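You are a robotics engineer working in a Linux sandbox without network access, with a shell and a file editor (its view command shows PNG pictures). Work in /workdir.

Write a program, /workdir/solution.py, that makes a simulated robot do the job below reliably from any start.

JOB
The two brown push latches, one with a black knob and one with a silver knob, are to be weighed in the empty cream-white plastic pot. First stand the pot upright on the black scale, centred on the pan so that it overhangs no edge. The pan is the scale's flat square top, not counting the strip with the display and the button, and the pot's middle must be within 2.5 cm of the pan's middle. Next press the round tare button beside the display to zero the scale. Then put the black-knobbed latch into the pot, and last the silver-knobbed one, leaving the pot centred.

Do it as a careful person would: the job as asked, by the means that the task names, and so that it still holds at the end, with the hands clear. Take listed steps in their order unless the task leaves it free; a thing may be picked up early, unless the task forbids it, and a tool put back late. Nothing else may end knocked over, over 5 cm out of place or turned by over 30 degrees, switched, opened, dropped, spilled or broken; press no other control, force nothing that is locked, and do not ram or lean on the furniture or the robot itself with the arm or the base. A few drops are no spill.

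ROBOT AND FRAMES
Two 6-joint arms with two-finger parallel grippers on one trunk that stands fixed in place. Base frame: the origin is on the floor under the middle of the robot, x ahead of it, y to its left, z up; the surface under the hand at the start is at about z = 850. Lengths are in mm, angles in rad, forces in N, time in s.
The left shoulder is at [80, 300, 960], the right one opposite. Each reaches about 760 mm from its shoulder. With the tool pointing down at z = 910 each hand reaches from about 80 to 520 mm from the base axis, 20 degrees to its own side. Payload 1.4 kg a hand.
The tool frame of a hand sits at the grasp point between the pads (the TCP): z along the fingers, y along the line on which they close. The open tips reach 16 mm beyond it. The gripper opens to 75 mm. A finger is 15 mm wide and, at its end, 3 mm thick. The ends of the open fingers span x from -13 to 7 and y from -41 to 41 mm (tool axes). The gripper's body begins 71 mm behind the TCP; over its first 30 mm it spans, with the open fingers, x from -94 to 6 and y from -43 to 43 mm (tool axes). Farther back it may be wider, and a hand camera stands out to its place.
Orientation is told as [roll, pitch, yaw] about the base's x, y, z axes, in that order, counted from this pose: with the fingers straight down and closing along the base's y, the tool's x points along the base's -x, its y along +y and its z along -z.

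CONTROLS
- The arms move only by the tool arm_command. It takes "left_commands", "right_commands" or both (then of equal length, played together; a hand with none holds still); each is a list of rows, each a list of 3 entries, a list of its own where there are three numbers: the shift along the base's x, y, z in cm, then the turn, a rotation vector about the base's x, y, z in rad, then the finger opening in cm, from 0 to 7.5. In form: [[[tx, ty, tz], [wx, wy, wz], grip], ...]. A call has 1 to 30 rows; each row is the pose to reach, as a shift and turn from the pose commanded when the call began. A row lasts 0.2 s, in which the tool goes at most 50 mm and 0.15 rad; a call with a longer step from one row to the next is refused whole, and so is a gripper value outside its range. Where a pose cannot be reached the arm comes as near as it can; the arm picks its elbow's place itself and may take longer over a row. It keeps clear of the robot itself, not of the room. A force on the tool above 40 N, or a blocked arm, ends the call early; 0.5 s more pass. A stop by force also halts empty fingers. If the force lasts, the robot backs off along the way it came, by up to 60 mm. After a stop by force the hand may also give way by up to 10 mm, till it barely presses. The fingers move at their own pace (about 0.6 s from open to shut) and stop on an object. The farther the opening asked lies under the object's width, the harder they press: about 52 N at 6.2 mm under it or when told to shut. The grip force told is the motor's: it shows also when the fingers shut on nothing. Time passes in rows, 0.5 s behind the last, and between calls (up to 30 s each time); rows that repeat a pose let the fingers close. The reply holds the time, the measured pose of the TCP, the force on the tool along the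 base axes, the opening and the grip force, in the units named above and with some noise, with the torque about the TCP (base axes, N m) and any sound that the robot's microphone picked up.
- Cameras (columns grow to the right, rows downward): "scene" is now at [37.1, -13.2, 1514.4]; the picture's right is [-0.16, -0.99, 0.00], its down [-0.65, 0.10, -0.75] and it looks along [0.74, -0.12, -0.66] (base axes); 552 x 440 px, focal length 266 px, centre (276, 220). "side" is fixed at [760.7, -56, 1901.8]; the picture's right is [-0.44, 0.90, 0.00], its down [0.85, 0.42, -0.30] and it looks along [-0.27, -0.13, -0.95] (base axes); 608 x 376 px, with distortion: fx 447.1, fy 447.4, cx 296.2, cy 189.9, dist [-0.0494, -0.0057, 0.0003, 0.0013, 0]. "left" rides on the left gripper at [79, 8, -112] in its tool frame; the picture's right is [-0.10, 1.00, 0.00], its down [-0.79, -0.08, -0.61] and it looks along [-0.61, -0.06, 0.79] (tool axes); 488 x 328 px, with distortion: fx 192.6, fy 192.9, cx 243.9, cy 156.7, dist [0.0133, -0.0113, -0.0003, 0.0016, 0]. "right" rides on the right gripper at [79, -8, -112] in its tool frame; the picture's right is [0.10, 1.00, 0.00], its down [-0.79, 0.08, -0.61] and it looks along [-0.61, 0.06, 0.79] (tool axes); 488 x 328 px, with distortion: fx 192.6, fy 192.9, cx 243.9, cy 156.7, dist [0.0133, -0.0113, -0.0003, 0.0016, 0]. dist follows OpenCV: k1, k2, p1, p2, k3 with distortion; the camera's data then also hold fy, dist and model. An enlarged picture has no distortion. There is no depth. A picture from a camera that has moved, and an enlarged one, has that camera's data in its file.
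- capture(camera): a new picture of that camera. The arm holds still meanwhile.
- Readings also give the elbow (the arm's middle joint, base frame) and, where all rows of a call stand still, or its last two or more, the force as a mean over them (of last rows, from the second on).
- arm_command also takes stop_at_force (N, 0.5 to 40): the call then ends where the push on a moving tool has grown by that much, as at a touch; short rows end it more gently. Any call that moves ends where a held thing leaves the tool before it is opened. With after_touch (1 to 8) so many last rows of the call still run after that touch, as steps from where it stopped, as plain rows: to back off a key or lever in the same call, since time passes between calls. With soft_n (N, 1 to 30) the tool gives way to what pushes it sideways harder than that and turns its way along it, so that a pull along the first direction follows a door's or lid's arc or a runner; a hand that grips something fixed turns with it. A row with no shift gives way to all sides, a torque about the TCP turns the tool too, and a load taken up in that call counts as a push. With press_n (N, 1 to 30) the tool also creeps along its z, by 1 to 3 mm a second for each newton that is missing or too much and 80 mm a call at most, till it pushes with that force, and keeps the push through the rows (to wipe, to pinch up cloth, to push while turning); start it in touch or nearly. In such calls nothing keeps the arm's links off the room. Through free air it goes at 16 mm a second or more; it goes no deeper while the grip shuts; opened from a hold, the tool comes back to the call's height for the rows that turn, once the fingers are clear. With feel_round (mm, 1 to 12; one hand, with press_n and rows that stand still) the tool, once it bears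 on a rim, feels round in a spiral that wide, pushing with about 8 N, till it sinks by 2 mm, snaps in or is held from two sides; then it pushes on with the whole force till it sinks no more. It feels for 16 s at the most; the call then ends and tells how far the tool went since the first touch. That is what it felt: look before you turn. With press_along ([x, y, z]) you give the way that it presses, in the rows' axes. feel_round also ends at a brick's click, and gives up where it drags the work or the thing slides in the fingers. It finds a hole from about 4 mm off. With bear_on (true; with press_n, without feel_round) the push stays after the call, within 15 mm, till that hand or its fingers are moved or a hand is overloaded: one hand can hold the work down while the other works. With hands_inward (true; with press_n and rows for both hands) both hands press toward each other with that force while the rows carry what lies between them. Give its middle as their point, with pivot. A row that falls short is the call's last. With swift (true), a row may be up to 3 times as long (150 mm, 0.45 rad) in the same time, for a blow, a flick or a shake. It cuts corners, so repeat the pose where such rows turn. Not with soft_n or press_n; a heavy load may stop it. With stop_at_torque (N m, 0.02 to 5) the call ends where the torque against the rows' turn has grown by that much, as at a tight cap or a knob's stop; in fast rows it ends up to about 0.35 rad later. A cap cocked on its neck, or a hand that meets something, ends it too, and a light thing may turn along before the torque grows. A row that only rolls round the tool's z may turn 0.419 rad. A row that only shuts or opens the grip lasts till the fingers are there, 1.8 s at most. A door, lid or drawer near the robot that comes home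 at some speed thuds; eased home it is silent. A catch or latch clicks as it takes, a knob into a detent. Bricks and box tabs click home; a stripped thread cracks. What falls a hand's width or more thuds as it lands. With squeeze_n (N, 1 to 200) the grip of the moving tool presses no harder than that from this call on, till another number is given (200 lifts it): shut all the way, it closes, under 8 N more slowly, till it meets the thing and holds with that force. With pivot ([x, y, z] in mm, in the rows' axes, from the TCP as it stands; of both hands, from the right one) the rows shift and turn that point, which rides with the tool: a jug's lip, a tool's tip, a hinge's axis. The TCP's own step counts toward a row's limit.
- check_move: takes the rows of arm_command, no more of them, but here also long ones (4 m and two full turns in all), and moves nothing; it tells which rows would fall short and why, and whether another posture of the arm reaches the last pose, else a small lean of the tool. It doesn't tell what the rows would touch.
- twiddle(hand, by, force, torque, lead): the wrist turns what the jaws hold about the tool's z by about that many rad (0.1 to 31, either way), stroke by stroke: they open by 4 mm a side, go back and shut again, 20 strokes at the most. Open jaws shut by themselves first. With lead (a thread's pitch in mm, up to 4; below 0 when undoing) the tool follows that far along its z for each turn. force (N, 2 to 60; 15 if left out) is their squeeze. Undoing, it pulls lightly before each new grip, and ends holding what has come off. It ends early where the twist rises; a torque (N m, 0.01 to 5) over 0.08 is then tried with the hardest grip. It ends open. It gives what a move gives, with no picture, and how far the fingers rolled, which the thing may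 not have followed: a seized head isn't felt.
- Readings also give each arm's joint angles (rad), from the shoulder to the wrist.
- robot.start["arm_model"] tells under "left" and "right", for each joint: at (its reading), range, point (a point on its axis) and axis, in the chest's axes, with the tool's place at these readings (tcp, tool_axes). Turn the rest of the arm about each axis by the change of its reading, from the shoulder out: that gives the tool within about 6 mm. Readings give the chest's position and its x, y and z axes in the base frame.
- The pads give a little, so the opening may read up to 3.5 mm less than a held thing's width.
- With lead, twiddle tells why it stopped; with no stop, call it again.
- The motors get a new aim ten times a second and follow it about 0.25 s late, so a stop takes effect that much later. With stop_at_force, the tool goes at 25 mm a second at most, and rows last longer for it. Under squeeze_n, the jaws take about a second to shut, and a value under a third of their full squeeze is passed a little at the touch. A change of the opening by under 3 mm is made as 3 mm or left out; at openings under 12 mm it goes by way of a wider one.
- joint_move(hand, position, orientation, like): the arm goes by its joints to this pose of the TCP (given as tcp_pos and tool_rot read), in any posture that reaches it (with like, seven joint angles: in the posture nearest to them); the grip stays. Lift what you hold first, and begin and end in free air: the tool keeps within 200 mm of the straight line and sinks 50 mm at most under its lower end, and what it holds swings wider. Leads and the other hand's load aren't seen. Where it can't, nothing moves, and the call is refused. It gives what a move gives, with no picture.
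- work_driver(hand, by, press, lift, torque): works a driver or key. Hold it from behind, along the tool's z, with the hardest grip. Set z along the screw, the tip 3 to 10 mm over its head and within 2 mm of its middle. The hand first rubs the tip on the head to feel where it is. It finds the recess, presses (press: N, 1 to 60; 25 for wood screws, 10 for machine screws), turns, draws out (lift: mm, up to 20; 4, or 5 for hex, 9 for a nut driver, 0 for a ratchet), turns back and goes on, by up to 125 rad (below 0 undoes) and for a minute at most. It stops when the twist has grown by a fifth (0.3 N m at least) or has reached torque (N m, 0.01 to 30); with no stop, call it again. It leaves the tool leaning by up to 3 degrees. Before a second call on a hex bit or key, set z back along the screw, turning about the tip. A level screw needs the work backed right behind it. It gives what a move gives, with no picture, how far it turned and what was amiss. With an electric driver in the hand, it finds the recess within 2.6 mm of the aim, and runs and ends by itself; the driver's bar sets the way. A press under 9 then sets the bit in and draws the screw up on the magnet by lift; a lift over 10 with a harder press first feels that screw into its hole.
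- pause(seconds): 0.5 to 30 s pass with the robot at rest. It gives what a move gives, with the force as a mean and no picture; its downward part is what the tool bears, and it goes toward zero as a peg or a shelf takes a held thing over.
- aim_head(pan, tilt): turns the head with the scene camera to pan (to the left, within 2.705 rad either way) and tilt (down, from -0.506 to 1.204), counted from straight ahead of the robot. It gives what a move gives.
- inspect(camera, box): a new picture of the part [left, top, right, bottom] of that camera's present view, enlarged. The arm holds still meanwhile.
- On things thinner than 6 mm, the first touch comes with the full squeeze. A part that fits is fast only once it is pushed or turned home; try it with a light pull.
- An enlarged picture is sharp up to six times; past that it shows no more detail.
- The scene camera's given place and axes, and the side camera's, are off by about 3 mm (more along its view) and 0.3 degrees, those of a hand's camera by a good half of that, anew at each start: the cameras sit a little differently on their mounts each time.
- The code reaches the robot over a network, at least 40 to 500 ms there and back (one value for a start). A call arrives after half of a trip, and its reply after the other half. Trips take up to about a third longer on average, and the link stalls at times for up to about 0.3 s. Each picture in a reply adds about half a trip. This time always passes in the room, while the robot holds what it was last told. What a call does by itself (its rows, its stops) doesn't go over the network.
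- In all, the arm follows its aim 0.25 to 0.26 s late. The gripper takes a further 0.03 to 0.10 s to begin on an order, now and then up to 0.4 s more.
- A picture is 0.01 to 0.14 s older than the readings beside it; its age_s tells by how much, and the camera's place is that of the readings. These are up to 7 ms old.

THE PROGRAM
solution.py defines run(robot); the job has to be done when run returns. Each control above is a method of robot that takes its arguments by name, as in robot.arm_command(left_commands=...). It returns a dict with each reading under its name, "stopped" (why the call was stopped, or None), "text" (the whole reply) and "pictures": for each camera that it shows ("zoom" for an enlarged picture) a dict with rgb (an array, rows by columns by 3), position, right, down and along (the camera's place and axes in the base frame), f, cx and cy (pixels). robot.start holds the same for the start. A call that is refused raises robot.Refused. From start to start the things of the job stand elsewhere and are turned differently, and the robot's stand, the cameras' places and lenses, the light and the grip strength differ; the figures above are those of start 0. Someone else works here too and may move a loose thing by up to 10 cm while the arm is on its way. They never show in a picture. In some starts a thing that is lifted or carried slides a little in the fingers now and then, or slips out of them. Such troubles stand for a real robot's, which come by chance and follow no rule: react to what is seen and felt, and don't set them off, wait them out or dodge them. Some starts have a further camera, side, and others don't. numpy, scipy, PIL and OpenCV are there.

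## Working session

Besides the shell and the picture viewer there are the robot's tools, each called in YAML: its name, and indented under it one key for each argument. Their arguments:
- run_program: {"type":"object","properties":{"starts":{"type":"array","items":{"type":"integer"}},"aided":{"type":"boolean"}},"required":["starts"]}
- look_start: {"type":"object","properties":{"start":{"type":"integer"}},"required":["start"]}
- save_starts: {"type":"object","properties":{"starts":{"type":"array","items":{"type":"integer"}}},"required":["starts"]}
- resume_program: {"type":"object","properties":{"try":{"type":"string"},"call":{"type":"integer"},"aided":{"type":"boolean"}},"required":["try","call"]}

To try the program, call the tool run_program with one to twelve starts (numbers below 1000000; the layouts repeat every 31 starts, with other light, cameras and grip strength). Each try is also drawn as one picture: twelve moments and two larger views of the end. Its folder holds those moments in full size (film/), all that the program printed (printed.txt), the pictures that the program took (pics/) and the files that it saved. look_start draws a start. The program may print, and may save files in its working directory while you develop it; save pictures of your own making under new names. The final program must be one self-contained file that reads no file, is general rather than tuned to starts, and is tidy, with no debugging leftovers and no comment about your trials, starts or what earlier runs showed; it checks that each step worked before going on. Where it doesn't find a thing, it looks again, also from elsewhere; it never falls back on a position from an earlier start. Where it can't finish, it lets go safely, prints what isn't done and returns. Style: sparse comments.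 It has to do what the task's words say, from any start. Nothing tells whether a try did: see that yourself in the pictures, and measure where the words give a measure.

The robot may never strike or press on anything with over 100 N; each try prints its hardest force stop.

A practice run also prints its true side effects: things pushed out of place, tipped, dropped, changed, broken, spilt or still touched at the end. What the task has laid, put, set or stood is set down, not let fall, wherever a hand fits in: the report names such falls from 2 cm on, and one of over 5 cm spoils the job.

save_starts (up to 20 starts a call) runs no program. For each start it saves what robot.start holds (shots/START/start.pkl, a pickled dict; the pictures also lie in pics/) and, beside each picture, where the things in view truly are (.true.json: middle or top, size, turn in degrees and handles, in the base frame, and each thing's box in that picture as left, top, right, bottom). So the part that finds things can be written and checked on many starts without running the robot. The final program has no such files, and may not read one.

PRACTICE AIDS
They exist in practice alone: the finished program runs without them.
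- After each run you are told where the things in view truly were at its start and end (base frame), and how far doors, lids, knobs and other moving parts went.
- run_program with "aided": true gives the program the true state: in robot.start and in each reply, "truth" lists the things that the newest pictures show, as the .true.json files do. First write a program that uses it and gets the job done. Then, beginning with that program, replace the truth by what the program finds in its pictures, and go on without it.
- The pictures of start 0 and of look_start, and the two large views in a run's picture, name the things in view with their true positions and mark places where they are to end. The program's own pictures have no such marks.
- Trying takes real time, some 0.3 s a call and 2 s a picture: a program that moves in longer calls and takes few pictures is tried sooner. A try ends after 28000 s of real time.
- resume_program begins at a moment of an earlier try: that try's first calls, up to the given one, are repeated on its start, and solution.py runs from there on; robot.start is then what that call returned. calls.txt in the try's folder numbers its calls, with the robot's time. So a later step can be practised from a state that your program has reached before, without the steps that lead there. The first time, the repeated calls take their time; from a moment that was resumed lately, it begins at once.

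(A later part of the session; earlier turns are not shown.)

View /workdir/v/a.png

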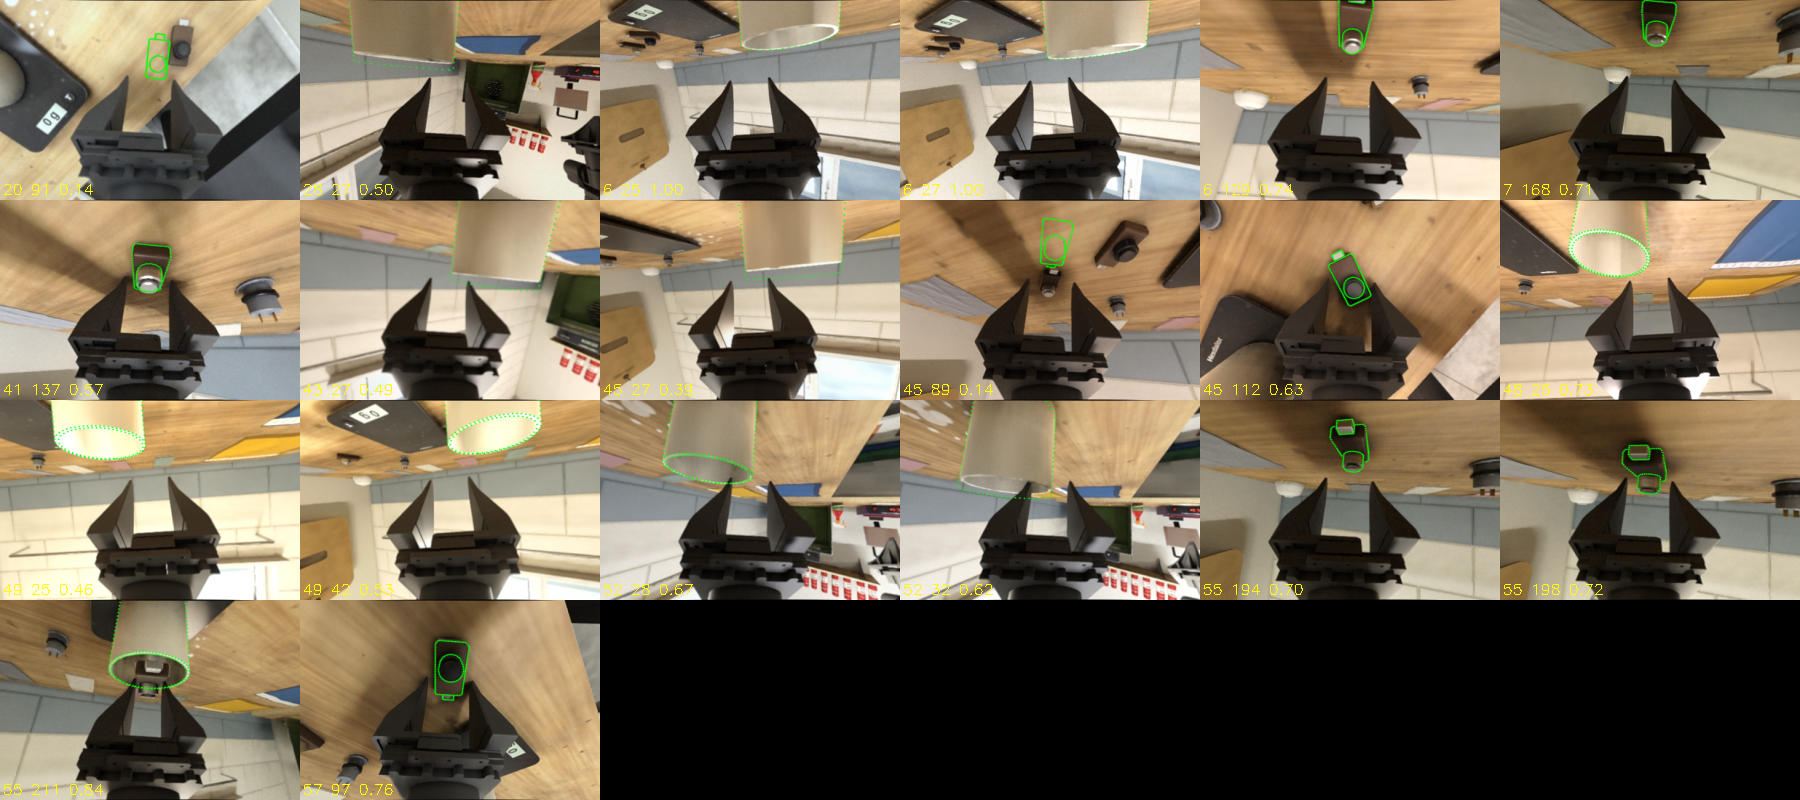

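```bash
cd /workdir && cat src/p1_head.py src/p2_vision.py
```

```text
"""Weigh two push latches in a pot: pot on the scale, tare, black knob in, silver knob in.

The head camera maps the bench and finds the things. A hand finds its own true pose by
matching its camera against that map. Lengths are in mm, angles in rad.
"""
import copy
import itertools
from collections import namedtuple

import cv2
import numpy as np
from scipy import ndimage
from scipy.linalg import block_diag
from scipy.optimize import least_squares
from scipy.spatial.transform import Rotation

BENCH_Z = 850.0
PAN_Z = BENCH_Z + 18
POT_R, POT_INNER_R, POT_H, POT_FLOOR = 49.0, 46.0, 100.0, 5.0
# Places on the scale, from the middle of its foot; its x points away from the display.
SCALE_HALF = np.array([109.6, 84.6])
PAN = np.array([18.0, 0.0, 18.0])
BUTTON = np.array([-86.0, -55.0, 21.0])
DISPLAY = np.array([-86.0, 0.0, 18.0])
X, Y, Z = np.eye(3)
FINGERS_DOWN = np.diag([-1.0, 1.0, -1.0])
FULL_OPENING, STRAIGHTEST_ELBOW, LOOKOUT_Z = 75.0, 0.5, 1060.0
JOINT_SLACK = np.array([3, 12, 7, 5, 6, 3.5]) / 1000
NO_LOAD = np.zeros((0, 3))
TIP_CLEARANCE, WALL_CLEARANCE, RELEASE_WIDENING, CLUTTER_H = 2.5, 5.5, 8, 55


class Setback(Exception):
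    """An attempt has not worked."""


class Stopped(Setback):
    """A move has ended early."""


class Unseen(Setback):
    """A thing was not found."""


# ---------------------------------------------------------------- geometry

def turn(vector):
    return cv2.Rodrigues(np.asarray(vector, float))[0]


def turn_vector(matrix):
    return Rotation.from_matrix(matrix).as_rotvec()


def norm(v):
    return np.linalg.norm(v, axis=-1)


class Pose:
    def __init__(self, p=(0, 0, 0), R=np.eye(3)):
        self.p, self.R = np.array(p, float), R

    def __call__(self, points):
        return np.asarray(points) @ self.R.T + self.p

    def __matmul__(self, other):
        return Pose(self(other.p), self.R @ other.R)

    def inverse(self):
        return Pose(-self.p @ self.R, self.R.T)

    def shifted(self, shift):
        return Pose(self.p + shift, self.R)

    def nudged(self, step):
        """Shifted by step[:3] and turned about its own origin by step[3:]."""
        return Pose(self.p + step[:3], turn(step[3:]) @ self.R)

    def step_to(self, other):
        return np.r_[other.p - self.p, turn_vector(other.R @ self.R.T)]


def circle(radius, z, count=24, centre=(0, 0)):
    a = np.arange(count) * 2 * np.pi / count
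    return np.c_[centre[0] + radius * np.cos(a), centre[1] + radius * np.sin(a), np.full(count, z)]


def lattice(*axes):
    return np.array(list(itertools.product(*axes)), float)


def outward(count):
    """The whole numbers from 0 out to that count on both sides."""
    return np.array(sorted(range(-count, count + 1), key=abs))


def rounded_box(half, radius, z):
    arc = circle(radius, z, 16, half - radius)[:5]
    return np.concatenate([arc * signs for signs in lattice((-1, 1), (-1, 1), (1,))])


def chamfered_box(half, chamfer):
    return np.concatenate([lattice((-1, 1), (-1, 1), (-1, 1)) * (half - chamfer * (1 - axis)) for axis in (X, Y, Z)])


SCALE_TOP = rounded_box(SCALE_HALF, 21, 17.5)
POT_SOLID = np.r_[circle(43.3, 0, 48), circle(48.3, 5, 48), circle(POT_R, POT_H, 48)]
# The latch's origin is the middle of its body; x points to the bolt and z to the knob.
BODY_HALF = np.array([31.0, 17.0, 7.3])
KNOB, KNOB_R = np.array([-8.0, 0.0, 15.0]), 12.5
LATCH_SOLIDS = {
    'body': chamfered_box(BODY_HALF, 2.3),
    'knob': np.concatenate([circle(r, z, 16, KNOB) for r, z in ((KNOB_R, 7.3), (KNOB_R, 21.7), (9, 25.7))]),
    'bolt': lattice((31, 40), (-7, 7), (-4.4, 3)),
}
LATCH_POINTS = np.concatenate([*LATCH_SOLIDS.values(), lattice(np.linspace(-20, 20, 5), (-17, 17), (-6, 6))])
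# How a latch can lie: upright, on either side, on its knob, propped on its knob, on its end.
LATCH_RESTS = [turn(v) for v in (0 * X, X * np.pi / 2, -X * np.pi / 2, X * np.pi, Y * -np.pi / 2)]
LATCH_RESTS += [turn(v) @ turn(X * np.pi) for v in (Y * 0.5, X * 0.95, X * -0.95)]

# A finger in the tool frame: z, the x of its slanted edge, its thickness.
FINGER = np.array([[-70, -94, 23.5], [-54, -92, 22.6], [-49, -75, 21.8], [-42, -60, 19.6],
                   [-33, -47, 16.2], [-18, -33, 10.3], [-3, -20, 6.2], [16, -6, 2.8]])
FINGER_BACK, FINGER_TIP = 7.0, 16.0
PAD, PRESSING_CORNER = np.array([-2.0, 0.0, 9.0]), np.array([5.0, 0.0, FINGER_TIP])
HOUSING = np.r_[lattice(np.linspace(-96, 8, 5), np.linspace(-45, 45, 5), (-71, -103)),
                circle(30, -140, 8, (-44, 0)), circle(35, -190, 8, (-44, 0)),
                lattice(np.linspace(0, 70, 5), (-10, 10), (-119,)),
                lattice((74, 90, 106), (-22, 0, 22), (-108, -141))]


def finger_slices(opening, spacing):
    """Points of the fingers, by finger and by cross-section."""
    z = np.arange(FINGER_TIP, -71, -spacing)
    slant, thick = (np.interp(z, FINGER[:, 0], FINGER[:, k]) for k in (1, 2))
    return np.array([[np.c_[slant + share * (FINGER_BACK - slant), side * (opening / 2 + out * thick), z]
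                      for share in (0, 0.25, 0.5, 0.75, 1) for out in (0, 1)] for side in (-1, 1)]).swapaxes(1, 2)


def finger_points(opening, spacing=3.0):
    return finger_slices(opening, spacing).reshape(-1, 3)


def hand_points(opening, spacing=3.0):
    return np.r_[finger_points(opening, spacing), HOUSING]

# ---------------------------------------------------------------- pictures

def blur(image, sigma):
    return cv2.GaussianBlur(image, (0, 0), sigma)


def soft_step(value, width):
    return 0.5 + 0.5 * np.tanh(value / width)


def disc(radius):
    return cv2.getStructuringElement(cv2.MORPH_ELLIPSE, (2 * radius + 1, 2 * radius + 1))


def lookup(image, uv):
    u, v = np.moveaxis(np.float32(uv).reshape(len(uv), -1, 2), -1, 0)
    values = cv2.remap(image, u, v, cv2.INTER_LINEAR, borderMode=cv2.BORDER_REPLICATE)
    return values.reshape(uv.shape[:-1] + image.shape[2:])


def best_match(scores):
    row, column = np.unravel_index(scores.argmax(), scores.shape)
    return scores[row, column], row, column


def peaks(scores, spacing, least):
    """Rows and columns of the local maxima, the highest first."""
    places = np.argwhere((scores == cv2.dilate(scores, disc(spacing))) & (scores > least))
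    return sorted(places, key=lambda place: -scores[tuple(place)])


def camera_pose(picture):
    axes = np.column_stack([picture['right'], picture['down'], picture['along']])
    return Pose(picture['position'], Rotation.from_matrix(axes).as_matrix())


class View:
    """A picture without lens distortion, and the pose of its camera."""

    def __init__(self, picture, pose=None):
        self.pose = pose or camera_pose(picture)
        self.f, self.centre = picture['f'], np.array([picture['cx'], picture['cy']])
        rgb = np.ascontiguousarray(picture['rgb'])
        if picture.get('dist') is not None:
            lens, plain = (np.array([[self.f, 0, self.centre[0]], [0, fy, self.centre[1]], [0, 0, 1]])
                           for fy in (picture['fy'], self.f))
            rgb = cv2.undistort(rgb, lens, np.asarray(picture['dist'], float), None, plain)
        self.rgb = rgb.astype(np.float32) + 6
        self.size = np.array(rgb.shape[1::-1])
        self.usable = np.pad(np.ones(self.size[::-1] - 6, np.float32), 3)

    def project(self, points, pose=None):
        local = (pose or self.pose).inverse()(points)
        return self.centre + self.f * local[..., :2] / np.maximum(local[..., 2:], 1.0)

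    def rays(self, uv):
        return np.concatenate([(uv - self.centre) / self.f, np.ones_like(uv[..., :1])], -1) @ self.pose.R.T

    def on_level(self, uv, z):
        rays = self.rays(np.asarray(uv, float))
        return self.pose.p + rays * (z - self.pose.p[2]) / np.minimum(rays[..., 2:], -1e-3)

    def within(self, uv):
        return lookup(self.usable, uv) > 0.5

    def hide(self, solid):
        """Leaves out the part of the picture that a convex solid covers."""
        hull = cv2.convexHull(np.int32(self.project(solid)))
        cv2.fillConvexPoly(self.usable, hull, 0)
        cv2.polylines(self.usable, [hull], True, 0, 7)

    def pixels_per_mm(self, point):
        return self.f / max(self.pose.inverse()(point)[2], 20.0)

    def flatten(self, plane, half, step=1.0):
        """The picture laid onto a plane's x (rows) and y (columns), and where it has content."""
        x, y = np.meshgrid(*(np.arange(-h, h + step / 2, step) for h in half), indexing='ij')
        uv = self.project(plane(np.stack([x, y, 0 * x], -1)))
        return lookup(self.rgb, uv), self.within(uv)


def wood_colour(rgb, valid=True):
    r, g, b = np.moveaxis(rgb, -1, 0)
    likely = valid & (r > 1.35 * b) & (r < 3 * b) & (r > 1.1 * g) & (r < 1.55 * g) & (r > 70)
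    return np.median(rgb[likely] if likely.sum() > 200 else rgb.reshape(-1, 3), axis=0)


def shades(rgb, wood):
    """How much lighter and how much greyer than the wood each pixel is."""
    ratio = np.log(blur(rgb, 0.8) / wood)
    return ratio.mean(-1), ratio[..., 2] + 2 * ratio[..., 1] - 3 * ratio[..., 0]


# ---------------------------------------------------------------- fitting shapes to edges

def outline(view, pose, solid, spacing, sign=0):
    """Samples of a convex solid's outline: its own points, outward image normals, contrast sign."""
    uv = view.project(pose(solid))
    order = cv2.convexHull(uv.astype(np.float32), returnPoints=False).ravel()
    order = np.r_[order, order[0]]
    sides = np.diff(uv[order], axis=0)
    run = np.r_[0, np.cumsum(norm(sides))]
    at = np.arange(0.5, run[-1], spacing * view.pixels_per_mm(pose.p))
    side = np.searchsorted(run, at) - 1
    points = np.column_stack([np.interp(at, run, solid[order, k]) for k in range(3)])
    normals = sides[side][:, ::-1] * (1, -1) / norm(sides[side])[:, None]
    return np.c_[points, normals, np.full(len(at), sign)]


def covered(view, pose, solid, points):
    hull = cv2.convexHull(view.project(pose(solid)).astype(np.float32))
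    return np.array([cv2.pointPolygonTest(hull, tuple(map(float, uv)), True) > -1.5
                     for uv in view.project(points)], bool)


def fit_edges(view, edges, pose, freedom, reaches, contrast=0.04):
    """Moves a shape onto the picture's edges. Gives its pose and the share of edges that were met."""
    freedom = np.maximum(freedom, 1e-6)
    start, step = pose, np.zeros(6)
    scale = view.pixels_per_mm(pose.p)
    image = blur(view.rgb, max(0.6, 0.35 * scale))
    tolerance = max(0.8 * scale, 0.8)
    for reach in reaches:
        samples = edges(view, pose)
        samples = samples[view.within(view.project(pose(samples[:, :3])))]
        if len(samples) < 12:
            return pose, 0.0
        points, normals, signs = samples[:, :3], samples[:, 3:5], samples[:, 5:]
        uv = view.project(pose(points))
        span = max(reach * scale, 2.5)
        offsets = np.arange(-span, span + 0.25, 0.5)
        probe = uv[:, None] + normals[:, None] * offsets[:, None]
        gap = normals[:, None] * max(0.6 * scale, 0.8)
        inner, outer = lookup(image, probe - gap), lookup(image, probe + gap)
        change = (inner - outer) / (inner + outer).mean(1, keepdims=True) * 2
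        light = change.mean(-1)
        tint = 1.5 * norm(change - light[..., None])
        strength = np.where(signs == 0, np.hypot(light, tint), np.maximum(signs * light, 0))
        peak = (strength * np.exp(-0.7 * (offsets / span) ** 2)).argmax(1)
        weights = strength ** 3 * (np.abs(offsets - offsets[peak][:, None]) <= tolerance) + 1e-12
        found = (uv * normals).sum(1) + (weights * offsets).sum(1) / weights.sum(1)
        seen = np.clip(strength[np.arange(len(peak)), peak] / contrast - 0.5, 0, 1)

        def misses(trial):
            return (view.project(start.nudged(trial)(points)) * normals).sum(1) - found

        step = least_squares(lambda s: np.r_[seen * misses(s) / max(span / 4, tolerance / 2), s / freedom],
                             step, x_scale=freedom, loss='cauchy', max_nfev=12).x
        pose = start.nudged(step)
    return pose, float(np.mean(seen * (np.abs(misses(step)) < tolerance)))


def sweep(view, edges, poses, shifts, contrast):
    """The poses, each at the shift where its outline lies best along the picture's edges; the best first."""
    sigma = max(view.pixels_per_mm(poses[0].p), 1.0)
    slopes = np.dstack(np.gradient(blur(np.log(view.rgb.mean(-1)), sigma))[::-1]) * 2.5 * sigma / contrast
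    trials = []
    for pose in poses:
        samples = edges(view, pose)
        uv = view.project(pose(samples[:, :3]) + shifts[:, None])
        slope, seen = lookup(slopes, uv), view.within(uv)
        across, whole = (slope * samples[:, 3:5]).sum(-1) ** 2, (slope ** 2).sum(-1)
        scores = (seen * (2 * across - whole) / (whole + 1)).sum(1) / (seen.sum(1) + 30) - norm(shifts) / 500
        trials.append((scores.max(), pose.shifted(shifts[scores.argmax()])))
    return [pose for _, pose in sorted(trials, key=lambda trial: -trial[0])]


def track(view, shape, poses, shifts, freedom):
    """The best fit of a shape that is expected at the first pose but may be at any, moved by any shift."""
    starts = poses[:1] + sweep(view, shape.edges, poses, shifts, shape.contrast)[:5]
    fits = [fit_edges(view, shape.edges, start, freedom, (4, 3, 2, 1.5), 0.08) for start in starts]
    return max(fits, key=lambda fit: fit[1] - norm(poses[0].step_to(fit[0]) / (400, 400, 400, 12, 12, 12)))


def lying(shift, yaw):
    return np.array([shift, shift, 0, 0, 0, yaw])


def scale_edges(view, pose):
    return outline(view, pose, SCALE_TOP, 5)


def pot_edges(view, pose):
    wall = outline(view, pose, POT_SOLID, 6)
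    eye = pose.inverse()(view.pose.p) - POT_H * Z
    if eye[2] < 0.25 * norm(eye):
        return wall
    return np.r_[wall[wall[:, 2] < POT_H - 3],
                 outline(view, pose, circle(POT_R, POT_H, 48), 5, 1),
                 outline(view, pose, circle(POT_INNER_R, POT_H, 48), 5, -1)]


def latch_order(view, pose):
    """The latch's parts from the farthest to the nearest."""
    eye = pose.inverse()(view.pose.p)
    depth = {'body': 0, 'knob': eye[2] - BODY_HALF[2], 'bolt': eye[0] - BODY_HALF[0]}
    return sorted(depth, key=depth.get)


def latch_edges(view, pose):
    order, samples = latch_order(view, pose), []
    for k, name in enumerate(order):
        part = outline(view, pose, LATCH_SOLIDS[name], 2)
        for nearer in order[k + 1:]:
            part = part[~covered(view, pose, LATCH_SOLIDS[nearer], pose(part[:, :3]))]
        samples.append(part)
    return np.concatenate(samples)


# ---------------------------------------------------------------- the things

Shape = namedtuple('Shape', 'name edges points contrast freedom')
POT = Shape('pot', pot_edges, POT_SOLID, 0.06, [5, 5, 3, 0, 0, 0])
LATCH = Shape('latch', latch_edges, LATCH_POINTS, 0.2, [4, 4, 2, 0, 0, 0.08])
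SCALE = Shape('scale', scale_edges, SCALE_TOP, 0.2, lying(4, 0.02))
Latch = namedtuple('Latch', 'pose score knob_light')


def judge_latch(view, pose, met):
    """Scores a fit by its edges and its brown body, and tells how much lighter than that the knob is."""
    labels, scale = np.zeros(view.usable.shape, np.uint8), view.pixels_per_mm(pose.p)
    for name in latch_order(view, pose):
        hull = cv2.convexHull(np.int32(view.project(pose(LATCH_SOLIDS[name])).round()))
        cv2.fillConvexPoly(labels, hull, 1 + list(LATCH_SOLIDS).index(name))
    body, knob = labels == 1, labels == 2
    margin = (cv2.dilate(labels, disc(max(2, round(5 * scale)))) > 0) & (labels == 0)
    if not body.any():
        return Latch(pose, 0.0, np.nan)
    light, grey = shades(view.rgb, wood_colour(view.rgb))
    brown = soft_step(-0.3 - light, 0.15) * soft_step(0.55 - grey, 0.15)
    knob_light = np.percentile(light[knob], 70) - np.median(light[body]) if knob.sum() > 60 * scale ** 2 else np.nan
    return Latch(pose, met * (1 + brown[body].mean() - brown[margin].mean()) / 2, knob_light)


def resting_latch(place, floor, rest, yaw):
    R = turn(Z * yaw) @ rest
    return Pose([place[0], place[1], floor - (LATCH_POINTS @ R[2]).min()], R)


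def find_latch(view, place, floor):
    """The latch near a place: upright if that explains the picture, else in whichever way it lies."""
    fits, span = [], np.arange(-25, 26, 2.5)
    for rests, freedom in ((LATCH_RESTS[:1], lying(5, 0.15)), (LATCH_RESTS, [5, 5, 1, 0.06, 0.06, 0.15])):
        poses = [resting_latch(place, floor, rest, yaw) for rest in rests for yaw in np.radians(np.arange(0, 360, 10))]
        for start in sweep(view, latch_edges, poses, lattice(span, span, (0,)), LATCH.contrast)[:3 + 2 * len(rests)]:
            fits.append(judge_latch(view, *fit_edges(view, latch_edges, start, freedom, (3, 2, 1.5), 0.08)))
        best = max(fits, key=lambda fit: fit.score)
        if best.score > 0.66:
            break
    return best


def latch_holds(held, opening):
    """The ways in which flat pads this far apart can hold the latch, starting from its pose in the tool's frame."""
    if abs(held.R[1, 2]) > 0.7:
        return [held]
    spins = 0.17 * outward(7) if opening < 29 else [np.arctan(-held.R[1, 0] / held.R[1, 1])]
    poses = [held @ Pose(KNOB, turn(Z * spin)) @ Pose(-KNOB) for spin in spins]
    return [pose.shifted(-Y * pose(KNOB)[1]) for pose in poses]


def pot_holds(held):
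    """The same for the pot, which hinges on the fingers' tips once it has slid down to them."""
    hinge = np.cross(held.R[:, 2], Y)
    return [Pose(PAD, turn(hinge * angle)) @ Pose(-PAD) @ held for angle in 0.08 * outward(3)]


def find_hold(view, shape, held, opening):
    """How a thing sits in the fingers, where it may have slid and swung; the view is in the tool's frame."""
    holds = latch_holds(held, opening) if shape is LATCH else pot_holds(held)
    poses = [Pose(PAD, turn(Y * swing)) @ Pose(-PAD) @ hold for swing in 0.13 * outward(4) for hold in holds]
    shifts = lattice(np.arange(-20, 26, 2.5), (0,), np.arange(-10, 26, 2.5))
    wobble = 0.08 if len(holds) > 1 else 0.04
    pose, met = track(view, shape, poses, shifts, [3, 2, 3, wobble, 0.08, wobble])
    if shape is POT:
        pose.R = turn(np.cross(held.R[:, 2], pose.R[:, 2])) @ held.R
    return pose, met


def rim_match(image, valid):
    """Score and place of the best thin bright ring of the pot's size, at 1 mm a pixel."""
    light = blur(np.log(image[..., 1] + image[..., 2]), 0.7)
    ridge = np.minimum(cv2.morphologyEx(light, cv2.MORPH_TOPHAT, disc(4)) / 0.08, 1) * valid
    radius = np.hypot(*np.mgrid[-56:57, -56:57])
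    ring, inside = np.abs(radius - (POT_R + POT_INNER_R) / 2) < 1.3, (radius > 37) & (radius < 43)
    kernel = (ring / ring.sum() - inside / inside.sum()).astype(np.float32)
    return best_match(cv2.filter2D(ridge.astype(np.float32), -1, kernel))


def find_pot(view, place, floor):
    """The pot near a place: standing on the floor's level, else leaning on something."""
    leans = [[0 * Z], [lean * d for lean in (0.16, 0.32) for d in circle(1, 0, 8)]]
    best = (None, 0.0)
    for group, freedom in zip(leans, (lying(6, 0), [6, 6, 6, 0.1, 0.1, 0])):
        trials = []
        for lean in group:
            foot = floor if not lean.any() else BENCH_Z + POT_R * norm(lean)
            rim = Pose([place[0], place[1], foot + POT_H], turn(lean))
            score, row, column = rim_match(*view.flatten(rim, (110, 110)))
            trials.append((score, rim @ Pose([row - 110, column - 110, -POT_H])))
        for _, pose in sorted(trials, key=lambda t: -t[0])[:3]:
            best = max(best, fit_edges(view, pot_edges, pose, freedom, (5, 3, 2, 1.5)), key=lambda f: f[1])
        if best[1] > 0.7:
            break
    return best


def facing_right_way(view, scale):
    """The scale's pose, turned by half a turn if the lettered button shows at the other end."""
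    def lettering(pose):
        patch = np.log(view.flatten(pose @ Pose(BUTTON), (7, 7), 0.5)[0].mean(-1))
        return (np.percentile(patch, 95) - np.percentile(patch, 30)) * (2 + pose.R[0, 0])

    return max((scale, scale @ Pose(R=turn(Z * np.pi))), key=lettering)


def display_ink(view, scale):
    """The display's dark strokes, upright, from 0 to 1; None where they cannot be made out."""
    image, valid = view.flatten(scale @ Pose(DISPLAY, turn(Z * np.pi)), (10.5, 28), 0.35)
    light = blur(np.log(image.mean(-1)), 1.0)
    ink = cv2.morphologyEx(light, cv2.MORPH_BLACKHAT, disc(8))
    strongest = np.percentile(ink, 97)
    if not valid.all() or strongest < max(0.06, 5 * np.median(ink)):
        return None
    return np.minimum(ink / strongest, 1)


def ink_change(before, after):
    """How much two pictures of the display differ at most, from 0 to 1."""
    _, row, column = best_match(cv2.matchTemplate(np.pad(after, 5), before, cv2.TM_CCORR))
    after = np.pad(after, 5)[row:row + before.shape[0], column:column + before.shape[1]]
    return np.abs(blur(after - before, 2)).max()


# ---------------------------------------------------------------- the bench

def grain(image, mask, fine, coarse):
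    mask = mask.astype(np.float32)
    fine, coarse = (blur(image * mask, sigma) / (blur(mask, sigma) + 1e-3) for sigma in (fine, coarse))
    return (fine - coarse) * mask


def match_patches(first, second, usable, half, reach):
    """Where patches of the first image lie in the second, and how firmly in each direction."""
    second = np.pad(second, reach)
    sources, targets, firmness = [], [], []
    for v, u in itertools.product(*(range(half, n - half, 12) for n in first.shape)):
        patch = np.s_[v - half:v + half + 1, u - half:u + half + 1]
        if usable[patch].mean() < 0.75:
            continue
        around = second[v - half:v + half + 1 + 2 * reach, u - half:u + half + 1 + 2 * reach]
        scores = cv2.matchTemplate(around, first[patch], cv2.TM_CCOEFF_NORMED)
        score, j, i = best_match(scores)
        if score < 0.5 or min(i, j) == 0 or max(i, j) == 2 * reach:
            continue
        s = scores[j - 1:j + 2, i - 1:i + 2].astype(float)
        cross = (s[0, 2] + s[2, 0] - s[0, 0] - s[2, 2]) / 4
        bend = np.array([[2 * score - s[1, 0] - s[1, 2], cross], [cross, 2 * score - s[0, 1] - s[2, 1]]])
        if np.linalg.eigvalsh(bend)[0] < 1e-3:
            continue
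        fraction = np.linalg.solve(bend, [s[1, 2] - s[1, 0], s[2, 1] - s[0, 1]]) / 2
        if np.abs(fraction).max() < 1.5:
            sources.append((u, v))
            targets.append(fraction + (u + i - reach, v + j - reach))
            firmness.append(np.linalg.cholesky(bend / 0.1).T)
    return np.array(sources), np.array(targets), np.array(firmness)


class Bench:
    """The bench top seen from above, at 1 mm a pixel, pieced together from several views."""
    MIDDLE, HALF = np.array([590.0, -50.0, BENCH_Z]), np.array([350, 700])

    def __init__(self, views):
        self.views = views
        self.rgb, self.valid = self.layer(BENCH_Z)
        self.colour = wood_colour(self.rgb, self.valid)
        light, self.grey = shades(self.rgb, self.colour)
        plain = self.valid & (np.abs(self.grey) < 0.38) & (light > -0.7)
        around = cv2.resize(ndimage.median_filter(np.where(plain, light, 0)[::8, ::8], 19), light.shape[::-1])
        self.light = light - around
        bare = (plain & (self.light > -0.35)).astype(np.uint8)
        self.bare = cv2.morphologyEx(bare, cv2.MORPH_CLOSE, disc(5))
        self.texture = np.log(self.rgb.mean(-1))
        parts = ndimage.label(cv2.morphologyEx(self.bare[::4, ::4], cv2.MORPH_OPEN, np.ones((5, 33), np.uint8)))[0]
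        largest = parts == np.bincount(parts[parts > 0], minlength=2).argmax()
        hull = cv2.convexHull(np.int32(4 * np.argwhere(largest)[:, ::-1]))
        self.top = cv2.erode(cv2.fillConvexPoly(np.zeros_like(bare), hull, 1), disc(12))

    def layer(self, z):
        rgb, valid = np.ones((*(2 * self.HALF + 1), 3), np.float32), False
        for view in self.views:
            image, inside = view.flatten(Pose([*self.MIDDLE[:2], z]), self.HALF)
            rgb[inside], valid = image[inside], valid | inside
        return rgb, valid

    def place(self, row, column, z=BENCH_Z):
        return np.r_[self.MIDDLE[:2] - self.HALF + (row, column), z]

    @classmethod
    def pixel(cls, points):
        return (points[..., :2] - cls.MIDDLE[:2] + cls.HALF)[..., ::-1]

    def pot_guess(self, floor):
        return self.place(*rim_match(*self.layer(floor + POT_H))[1:], floor)

    def scale_guesses(self):
        """Poses of the patches of the scale's size that are not wood, the likeliest first."""
        rgb, valid = self.layer(PAN_Z - 4)
        other = np.where(valid, soft_step(shades(rgb, self.colour)[1] - 0.45, 0.15), 1)[::4, ::4]
        grid = 4 * np.moveaxis(np.mgrid[-42:43, -42:43], 0, -1)
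        yaws, scores = np.radians(np.arange(-90, 90, 5)), []
        for yaw in yaws:
            beyond = (np.abs(grid @ turn(Z * yaw)[:2, :2]) - SCALE_HALF).max(-1)
            inside, round_it = (beyond < -3) & (beyond > -40), (beyond > 5) & (beyond < 24)
            scores.append(cv2.filter2D(np.float32(other), -1, inside / inside.sum() - round_it / round_it.sum()))
        return [Pose(self.place(4 * row, 4 * column), turn(Z * yaws[np.argmax(scores, 0)[row, column]]))
                for row, column in peaks(np.max(scores, 0), 15, 0.25)[:4]]

    def latch_guesses(self):
        """Middles of the brown patches of about a latch's size, the likeliest first."""
        brown = (self.valid & (self.light < -0.35) & (self.grey < 0.58) & (self.grey > -0.4)).astype(np.uint8)
        brown = cv2.morphologyEx(brown, cv2.MORPH_OPEN, disc(3)).astype(np.float32)
        amount = blur(brown * self.top, 15) - blur(brown, 45)
        return [self.place(*peak) for peak in peaks(amount, 25, 0.1)[:8]]

    def clutter(self, solids):
        """Distance from the dark things on the bench other than these."""
        dark = np.uint8((self.light < -0.3) & (self.grey > 0.5)) & self.top
        for solid in solids:
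            uv = self.views[0].project(np.r_[solid, solid * (1, 1, 0) + BENCH_Z * Z])
            shadow = self.pixel(self.views[0].on_level(uv, BENCH_Z))
            cv2.fillConvexPoly(dark, cv2.convexHull(np.int32(shadow)), 0)
        return cv2.distanceTransform(1 - cv2.morphologyEx(dark, cv2.MORPH_OPEN, disc(6)), cv2.DIST_L2, 3)

    def locate(self, view, tool):
        """Matches a hand camera's picture with the wood's grain.

        Gives the step from the believed to the true tool pose and its covariance, or None.
        """
        mount = tool.inverse() @ view.pose
        light, grey = shades(view.rgb, wood_colour(view.rgb))
        wood = cv2.morphologyEx(np.uint8((np.abs(grey) < 0.4) & (light > -0.7)), cv2.MORPH_CLOSE, disc(3))
        wood, texture = cv2.erode(wood, disc(2)) > 0, np.log(view.rgb.mean(-1))
        bare = cv2.erode(self.bare, disc(3)).astype(np.float32)
        uv = np.stack(np.meshgrid(*map(np.arange, view.size)), -1)
        step, spread = np.zeros(6), np.array([20, 20, 20, 0.2, 0.2, 0.2])
        for reach, half, fine, coarse in ((22, 22, 1.5, 6), (8, 18, 1.2, 5), (4, 14, 1, 4), (3, 14, 1, 4)):
            view.pose = tool.nudged(step) @ mount
            ground = view.on_level(uv, BENCH_Z)
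            pixels = self.pixel(ground)
            known = (lookup(bare, pixels) > 0.9) & (norm(ground - view.pose.p) < 520)
            seen, mapped, firmness = match_patches(
                grain(texture, wood, fine, coarse), grain(lookup(self.texture, pixels), known, fine, coarse),
                wood & known, half, reach)
            if len(seen) < 12:
                break
            points = view.on_level(mapped, BENCH_Z)

            def misses(trial):
                off = view.project(points, tool.nudged(trial) @ mount) - seen
                return np.r_[np.einsum('nij,nj->ni', firmness, off).ravel(), trial / spread]

            for slack in (reach / 3, 0.5):
                fit = least_squares(misses, step, loss='cauchy', f_scale=slack, x_scale=spread, max_nfev=20)
                step = fit.x
        view.pose = tool @ mount
        if len(seen) < 25:
            return None
        agreeing = np.repeat(norm(fit.fun[:-6].reshape(-1, 2)) < 0.7, 2)
        if agreeing.mean() < 0.55 or agreeing.sum() < 44:
            return None
        slopes = fit.jac[:-6][agreeing]
        return step, np.linalg.inv(slopes.T @ slopes / 4 + np.diag(spread ** -2.0))
```

```bash
cd /workdir && cat src/p3_arm.py
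```

```text
# ---------------------------------------------------------------- the arms

def tool_axes(heading, pitch, roll=0.0):
    """Fingers down, leant by pitch toward the heading, then rolled."""
    return turn(Z * heading) @ turn(-Y * pitch) @ turn(Z * roll) @ FINGERS_DOWN


def read_pose(reply, name):
    return Pose(reply[name + '_tcp_pos'], Rotation.from_euler('xyz', reply[name + '_tool_rot']).as_matrix() @ FINGERS_DOWN)


Posture = namedtuple('Posture', 'p R jacobian joints')


class Chain:
    """An arm's kinematics, with a running estimate of how the true hand differs from the readings."""
    # Spread of: joint offsets, sag of the three lifting joints, offsets in the tool's and the base's axes.
    ERROR_SPREAD = np.r_[[0.01] * 3, [0.04] * 3, [0.008] * 3, [2] * 3, [0.004] * 3, [5] * 3, [0.005] * 3]
    LOCAL_SPREAD = np.r_[[1.5] * 3, [0.008] * 3]

    def __init__(self, start, name):
        model = {key: np.array(value, float) for key, value in start['arm_model'][name].items()}
        chest = Pose(start['chest position'], np.array(start['chest axes']).T)
        self.used = norm(model['axis']) > 0.5
        self.at, self.points = model['at'][self.used], chest(model['point'][self.used])
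        self.axes = model['axis'][self.used] @ chest.R.T / norm(model['axis'][self.used])[:, None]
        self.low, self.high = model['range'][self.used].T
        self.tool = chest @ Pose(model['tcp'], Rotation.from_matrix(model['tool_axes'].T).as_matrix())
        self.fixes, self.weights, self.local = [], np.zeros(len(self.ERROR_SPREAD)), None

    def read(self, q):
        """The postures that the readings would tell at these rows of joint angles."""
        R, shift, joints, axes = np.tile(np.eye(3), (len(q), 1, 1)), 0, [], []
        for point, axis, angle in zip(self.points, self.axes, (q - self.at).T):
            joints.append(R @ point + shift)
            axes.append(R @ axis)
            R = R @ Rotation.from_rotvec(np.outer(angle, axis)).as_matrix()
            shift = joints[-1] - R @ point
        p, joints, axes = R @ self.tool.p + shift, np.array(joints), np.array(axes)
        jacobian = np.concatenate([np.cross(axes, p - joints), axes], -1).transpose(1, 2, 0)
        return Posture(p, R @ self.tool.R, jacobian, joints.swapaxes(0, 1))

    @staticmethod
    def error_basis(posture):
        lever = posture.jacobian[:, 2:3, 1:4] / 400
        in_tool = np.zeros_like(posture.jacobian)
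        in_tool[:, :3, :3] = in_tool[:, 3:, 3:] = posture.R
        return np.concatenate([posture.jacobian, posture.jacobian[..., 1:4] * lever, in_tool,
                               np.broadcast_to(np.eye(6), in_tool.shape)], -1)

    def likeness(self, q):
        return np.exp(-(norm(q[:, None] - [fix[0] for fix in self.fixes]) / 0.6) ** 2)

    def true(self, q):
        posture = self.read(q)
        if not self.fixes:
            return posture
        error = self.error_basis(posture) @ self.weights + self.likeness(q) @ self.local
        return posture._replace(p=posture.p + error[:, :3], R=Rotation.from_rotvec(error[:, 3:]).as_matrix() @ posture.R)

    def learn(self, q, true_pose, covariance):
        """Takes in one measured hand pose; the newest counts most."""
        self.fixes.append((q, self.pose(q, self.read).step_to(true_pose), covariance))
        angles, errors, noise = (np.array(column) for column in zip(*self.fixes))
        basis = self.error_basis(self.read(angles)).reshape(-1, len(self.weights))
        age = np.diag([0.5] * (len(angles) - 1) + [0.05])
        spread = ((basis * self.ERROR_SPREAD ** 2) @ basis.T + block_diag(*noise)
                  + np.kron(self.likeness(angles) + age, np.diag(self.LOCAL_SPREAD ** 2)))
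        pull = np.linalg.solve(spread, errors.ravel())
        self.weights = self.ERROR_SPREAD ** 2 * (pull @ basis)
        self.local = pull.reshape(-1, 6) * self.LOCAL_SPREAD ** 2

    def pose(self, q, model=None):
        posture = (model or self.true)(q[None])
        return Pose(posture.p[0], posture.R[0])

    def solve(self, poses, firmness=200.0):
        """Joint angles for each true pose, and by how much they miss; firmness weighs the turn."""
        p, R = np.array([pose.p for pose in poses]), np.array([pose.R for pose in poses])
        q = np.tile([0, 0.6, 1.4, 0.6, np.pi / 2, 0], (len(p), 1))
        q[:, 0] = np.arctan2(*(p - self.points[0]).T[1::-1])
        low, high = self.low + 0.04, self.high - 0.04
        low[2] = STRAIGHTEST_ELBOW
        weight = np.r_[1, 1, 1, [firmness] * 3]
        for _ in range(16):
            posture = self.true(q)
            miss = np.c_[p - posture.p, Rotation.from_matrix(R @ posture.R.swapaxes(1, 2)).as_rotvec()] * weight
            free = np.ones_like(q)
            for _ in range(2):
                slopes = (posture.jacobian * weight[:, None] * free[:, None]).swapaxes(1, 2)
                step = np.linalg.solve(slopes @ slopes.swapaxes(1, 2) + 20 * np.eye(6), slopes @ miss[..., None])[..., 0]
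                free = free * ~(((q <= low) & (step < 0)) | ((q >= high) & (step > 0)))
            q = np.clip(q + step / np.maximum(np.abs(step).max(1, keepdims=True) / 0.5, 1), low, high)
        return q, norm(miss)

    def strain(self, poses):
        """How awkward each pose is; infinite where it is out of reach."""
        q, miss = self.solve(poses)
        room = np.minimum(q - self.low, self.high - q)
        cost = (40 * np.maximum(0.25 - room, 0) ** 2).sum(1) + 12 * np.maximum(0.9 - q[:, 2], 0) ** 2
        return np.where(miss < 1, cost + 0.5 * (q[:, 4] - np.pi / 2) ** 2 + 0.1 * q[:, 5] ** 2, np.inf)


class Arm:
    """One arm and its hand. Poses are true ones, in the frame of the bench's map."""

    def __init__(self, robot, name):
        self.robot, self.name, self.chain = robot, name, Chain(robot.start, name)
        self.mount = read_pose(robot.start, name).inverse() @ camera_pose(robot.start['pictures'][name])
        self.grip, self.load, self.lead, self.clicked = FULL_OPENING, NO_LOAD, np.zeros(6), False
        self.note(robot.start)
        side = 1 if name == 'left' else -1
        self.home = Pose([200, side * 560, LOOKOUT_Z], tool_axes(side * 1.0, 0.4))

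    def note(self, reply):
        self.opening, self.stopped = reply[self.name + '_opening'], reply.get('stopped')
        self.q = np.array(reply[self.name + '_joint angles'])[self.chain.used]
        self.clicked |= 'click' in str(reply.get('heard'))

    @property
    def pose(self):
        return self.chain.pose(self.q)

    @property
    def holding(self):
        return self.grip == 0 and self.opening > 1.2

    def heading(self, place):
        return np.arctan2(*(place - self.chain.points[0])[1::-1])

    def angles(self, pose, firmness=60):
        return self.chain.solve([pose], firmness)[0][0]

    def send(self, steps, **options):
        rows = [[(step[:3] / 10).tolist(), step[3:].tolist(), self.grip / 10] for step in steps]
        try:
            self.note(self.robot.arm_command(**{self.name + '_commands': rows}, **options))
        except self.robot.Refused as refusal:
            raise Setback(f'a move was refused: {refusal}')
        if self.stopped:
            raise Stopped(f'the {self.name} arm was stopped: {self.stopped}')

    def follow(self, q, pace, **options):
        """Goes through the rows of joint angles, by pace mm a row at most, leading each joint by its slack."""
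        q, leads = np.r_[self.q[None], q], [self.lead]
        for step in np.diff(q, axis=0):
            self.lead = np.where(np.abs(step) > 0.002, np.sign(step) * JOINT_SLACK, self.lead)
            leads.append(self.lead)
        posture = self.chain.read(q + leads)
        poses = [Pose(p, R) for p, R in zip(posture.p, posture.R)]
        aims = [poses[0]]
        for before, after in zip(poses, poses[1:]):
            step = before.step_to(after)
            count = int(max(norm(step[:3]) / pace, norm(step[3:]) / min(0.12, pace / 200))) + 1
            aims += [before.nudged(step * k / count) for k in range(1, count + 1)]
        for k in range(0, len(aims) - 1, 28):
            steps = [aims[k].step_to(aim) for aim in aims[k + 1:k + 29]]
            self.send(steps + steps[-1:], **options)

    def swing(self, pose):
        """Goes there by the joints."""
        self.follow(np.linspace(self.q, self.angles(pose), 14)[1:], 40)

    def go(self, pose, pace=12, **options):
        """Goes there in a straight line."""
        self.follow(self.angles(pose)[None], pace, **options)

    def rise(self, pose):
        """The soft joints may fall short, so this takes a second go if need be."""
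        self.go(pose)
        if self.pose.p[2] < pose.p[2] - 5:
            self.go(pose)

    def lower(self, pose, **options):
        """Comes down in stages, each of which corrects the one before."""
        aim = self.chain.pose(self.angles(pose))
        for height, above, aside in ((14, 3, 9), (5, 2, 5), (0, 1, 1.5), (0, 1.5, 2), (0, 3, 3), (0, 4, 4)):
            left = self.pose.p - aim.p
            if left[2] > height + above or norm(left[:2]) > aside:
                self.go(aim.shifted(Z * min(height, left[2])), 8, **options)

    def resting(self, pose, level):
        """The pose as near as the arm comes to it, raised or lowered so that the load ends at that level."""
        pose = self.chain.pose(self.angles(pose))
        return pose.shifted(Z * (level - pose(self.load)[:, 2].min()))

    def withdraw(self):
        """Goes straight up until the hand and its load are higher than anything on the bench."""
        short = PAN_Z + POT_H + 20 - self.body(self.q[None])[..., 2].min()
        if short > 0:
            self.rise(self.pose.shifted(Z * short))

    def set_grip(self, opening, **options):
        self.grip = float(np.clip(opening, 0, FULL_OPENING))
        self.send([np.zeros(6)] * 3, **options)

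    def let_go(self, widening):
        self.load = NO_LOAD
        self.set_grip(self.opening + widening)

    def look(self, bench):
        """A picture from the hand, which also corrects the hand's pose where the bench's grain shows."""
        view = View(self.robot.capture(camera=self.name)['pictures'][self.name], self.pose @ self.mount)
        for finger in finger_slices(self.opening, 9):
            for piece in zip(finger, finger[1:]):
                view.hide(self.pose(np.concatenate(piece)))
        fix = bench.locate(view, self.pose)
        if fix:
            self.chain.learn(self.q, self.pose.nudged(fix[0]), fix[1])
            view.pose = self.pose @ self.mount
        return view

    def lookout(self, heading, distance):
        """A pose high over the bench for looking at what lies at that distance from the shoulder."""
        place = self.chain.points[0] + turn(Z * heading) @ X * np.clip(distance - 90, 260, 430)
        return Pose([place[0], place[1], LOOKOUT_Z], tool_axes(heading, 0.25))

    def body(self, q):
        """Points of the hand, its load and the forearm at each row of joint angles."""
        posture = self.chain.true(q)
        hand = np.r_[hand_points(self.opening, 9), self.load] @ posture.R.swapaxes(1, 2) + posture.p[:, None]
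        share = np.linspace(0, 1, 8)[:, None]
        forearm = posture.joints[:, 2:3] * share + posture.joints[:, 3:4] * (1 - share) - 38 * Z
        return np.concatenate([hand, forearm], 1)

    def travel(self, goal, room, level=False):
        """Goes to a pose by the shortest way that keeps clear of everything in the room.

        A level way runs in straight lines and slowly, for a load that has to stay upright.
        """
        start, lifts = self.pose, (0, 20, 45, 80, 120, 170)
        ups, downs = ([pose.shifted(Z * lift) for lift in lifts] for pose in (start, goal))
        climbs, descents = (self.chain.solve(poses, 60)[0] for poses in (ups, downs))

        def way(up, down):
            across = np.linspace(climbs[up], descents[down], 16)
            if level:
                span = ups[up].step_to(downs[down])
                across = self.chain.solve([ups[up].nudged(span * s) for s in np.linspace(0, 1, 16)], 60)[0]
            return [leg for leg in (climbs[1:up + 1], across[1:], descents[:down][::-1]) if len(leg)]

        def cost(legs):
            q = np.concatenate([self.q[None], *legs])
            gaps, places = room.clearance(self.body(q)).min(1), self.chain.true(q).p
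            wanted = np.minimum(gaps[0] + 0.3 * norm(places - places[0]), gaps[-1] + 0.3 * norm(places - places[-1]))
            lack = np.minimum(wanted - 1, 12 if level else 22) - gaps
            return 200 * max(lack.max(), 0) + norm(np.diff(places, axis=0)).sum() + 40 * len(legs)

        for leg in min((way(*choice) for choice in itertools.product(range(len(lifts)), repeat=2)), key=cost):
            for part in np.array_split(leg, 1 + level * len(leg) // 6):
                self.follow(part, 20 if len(self.load) else 40)
```

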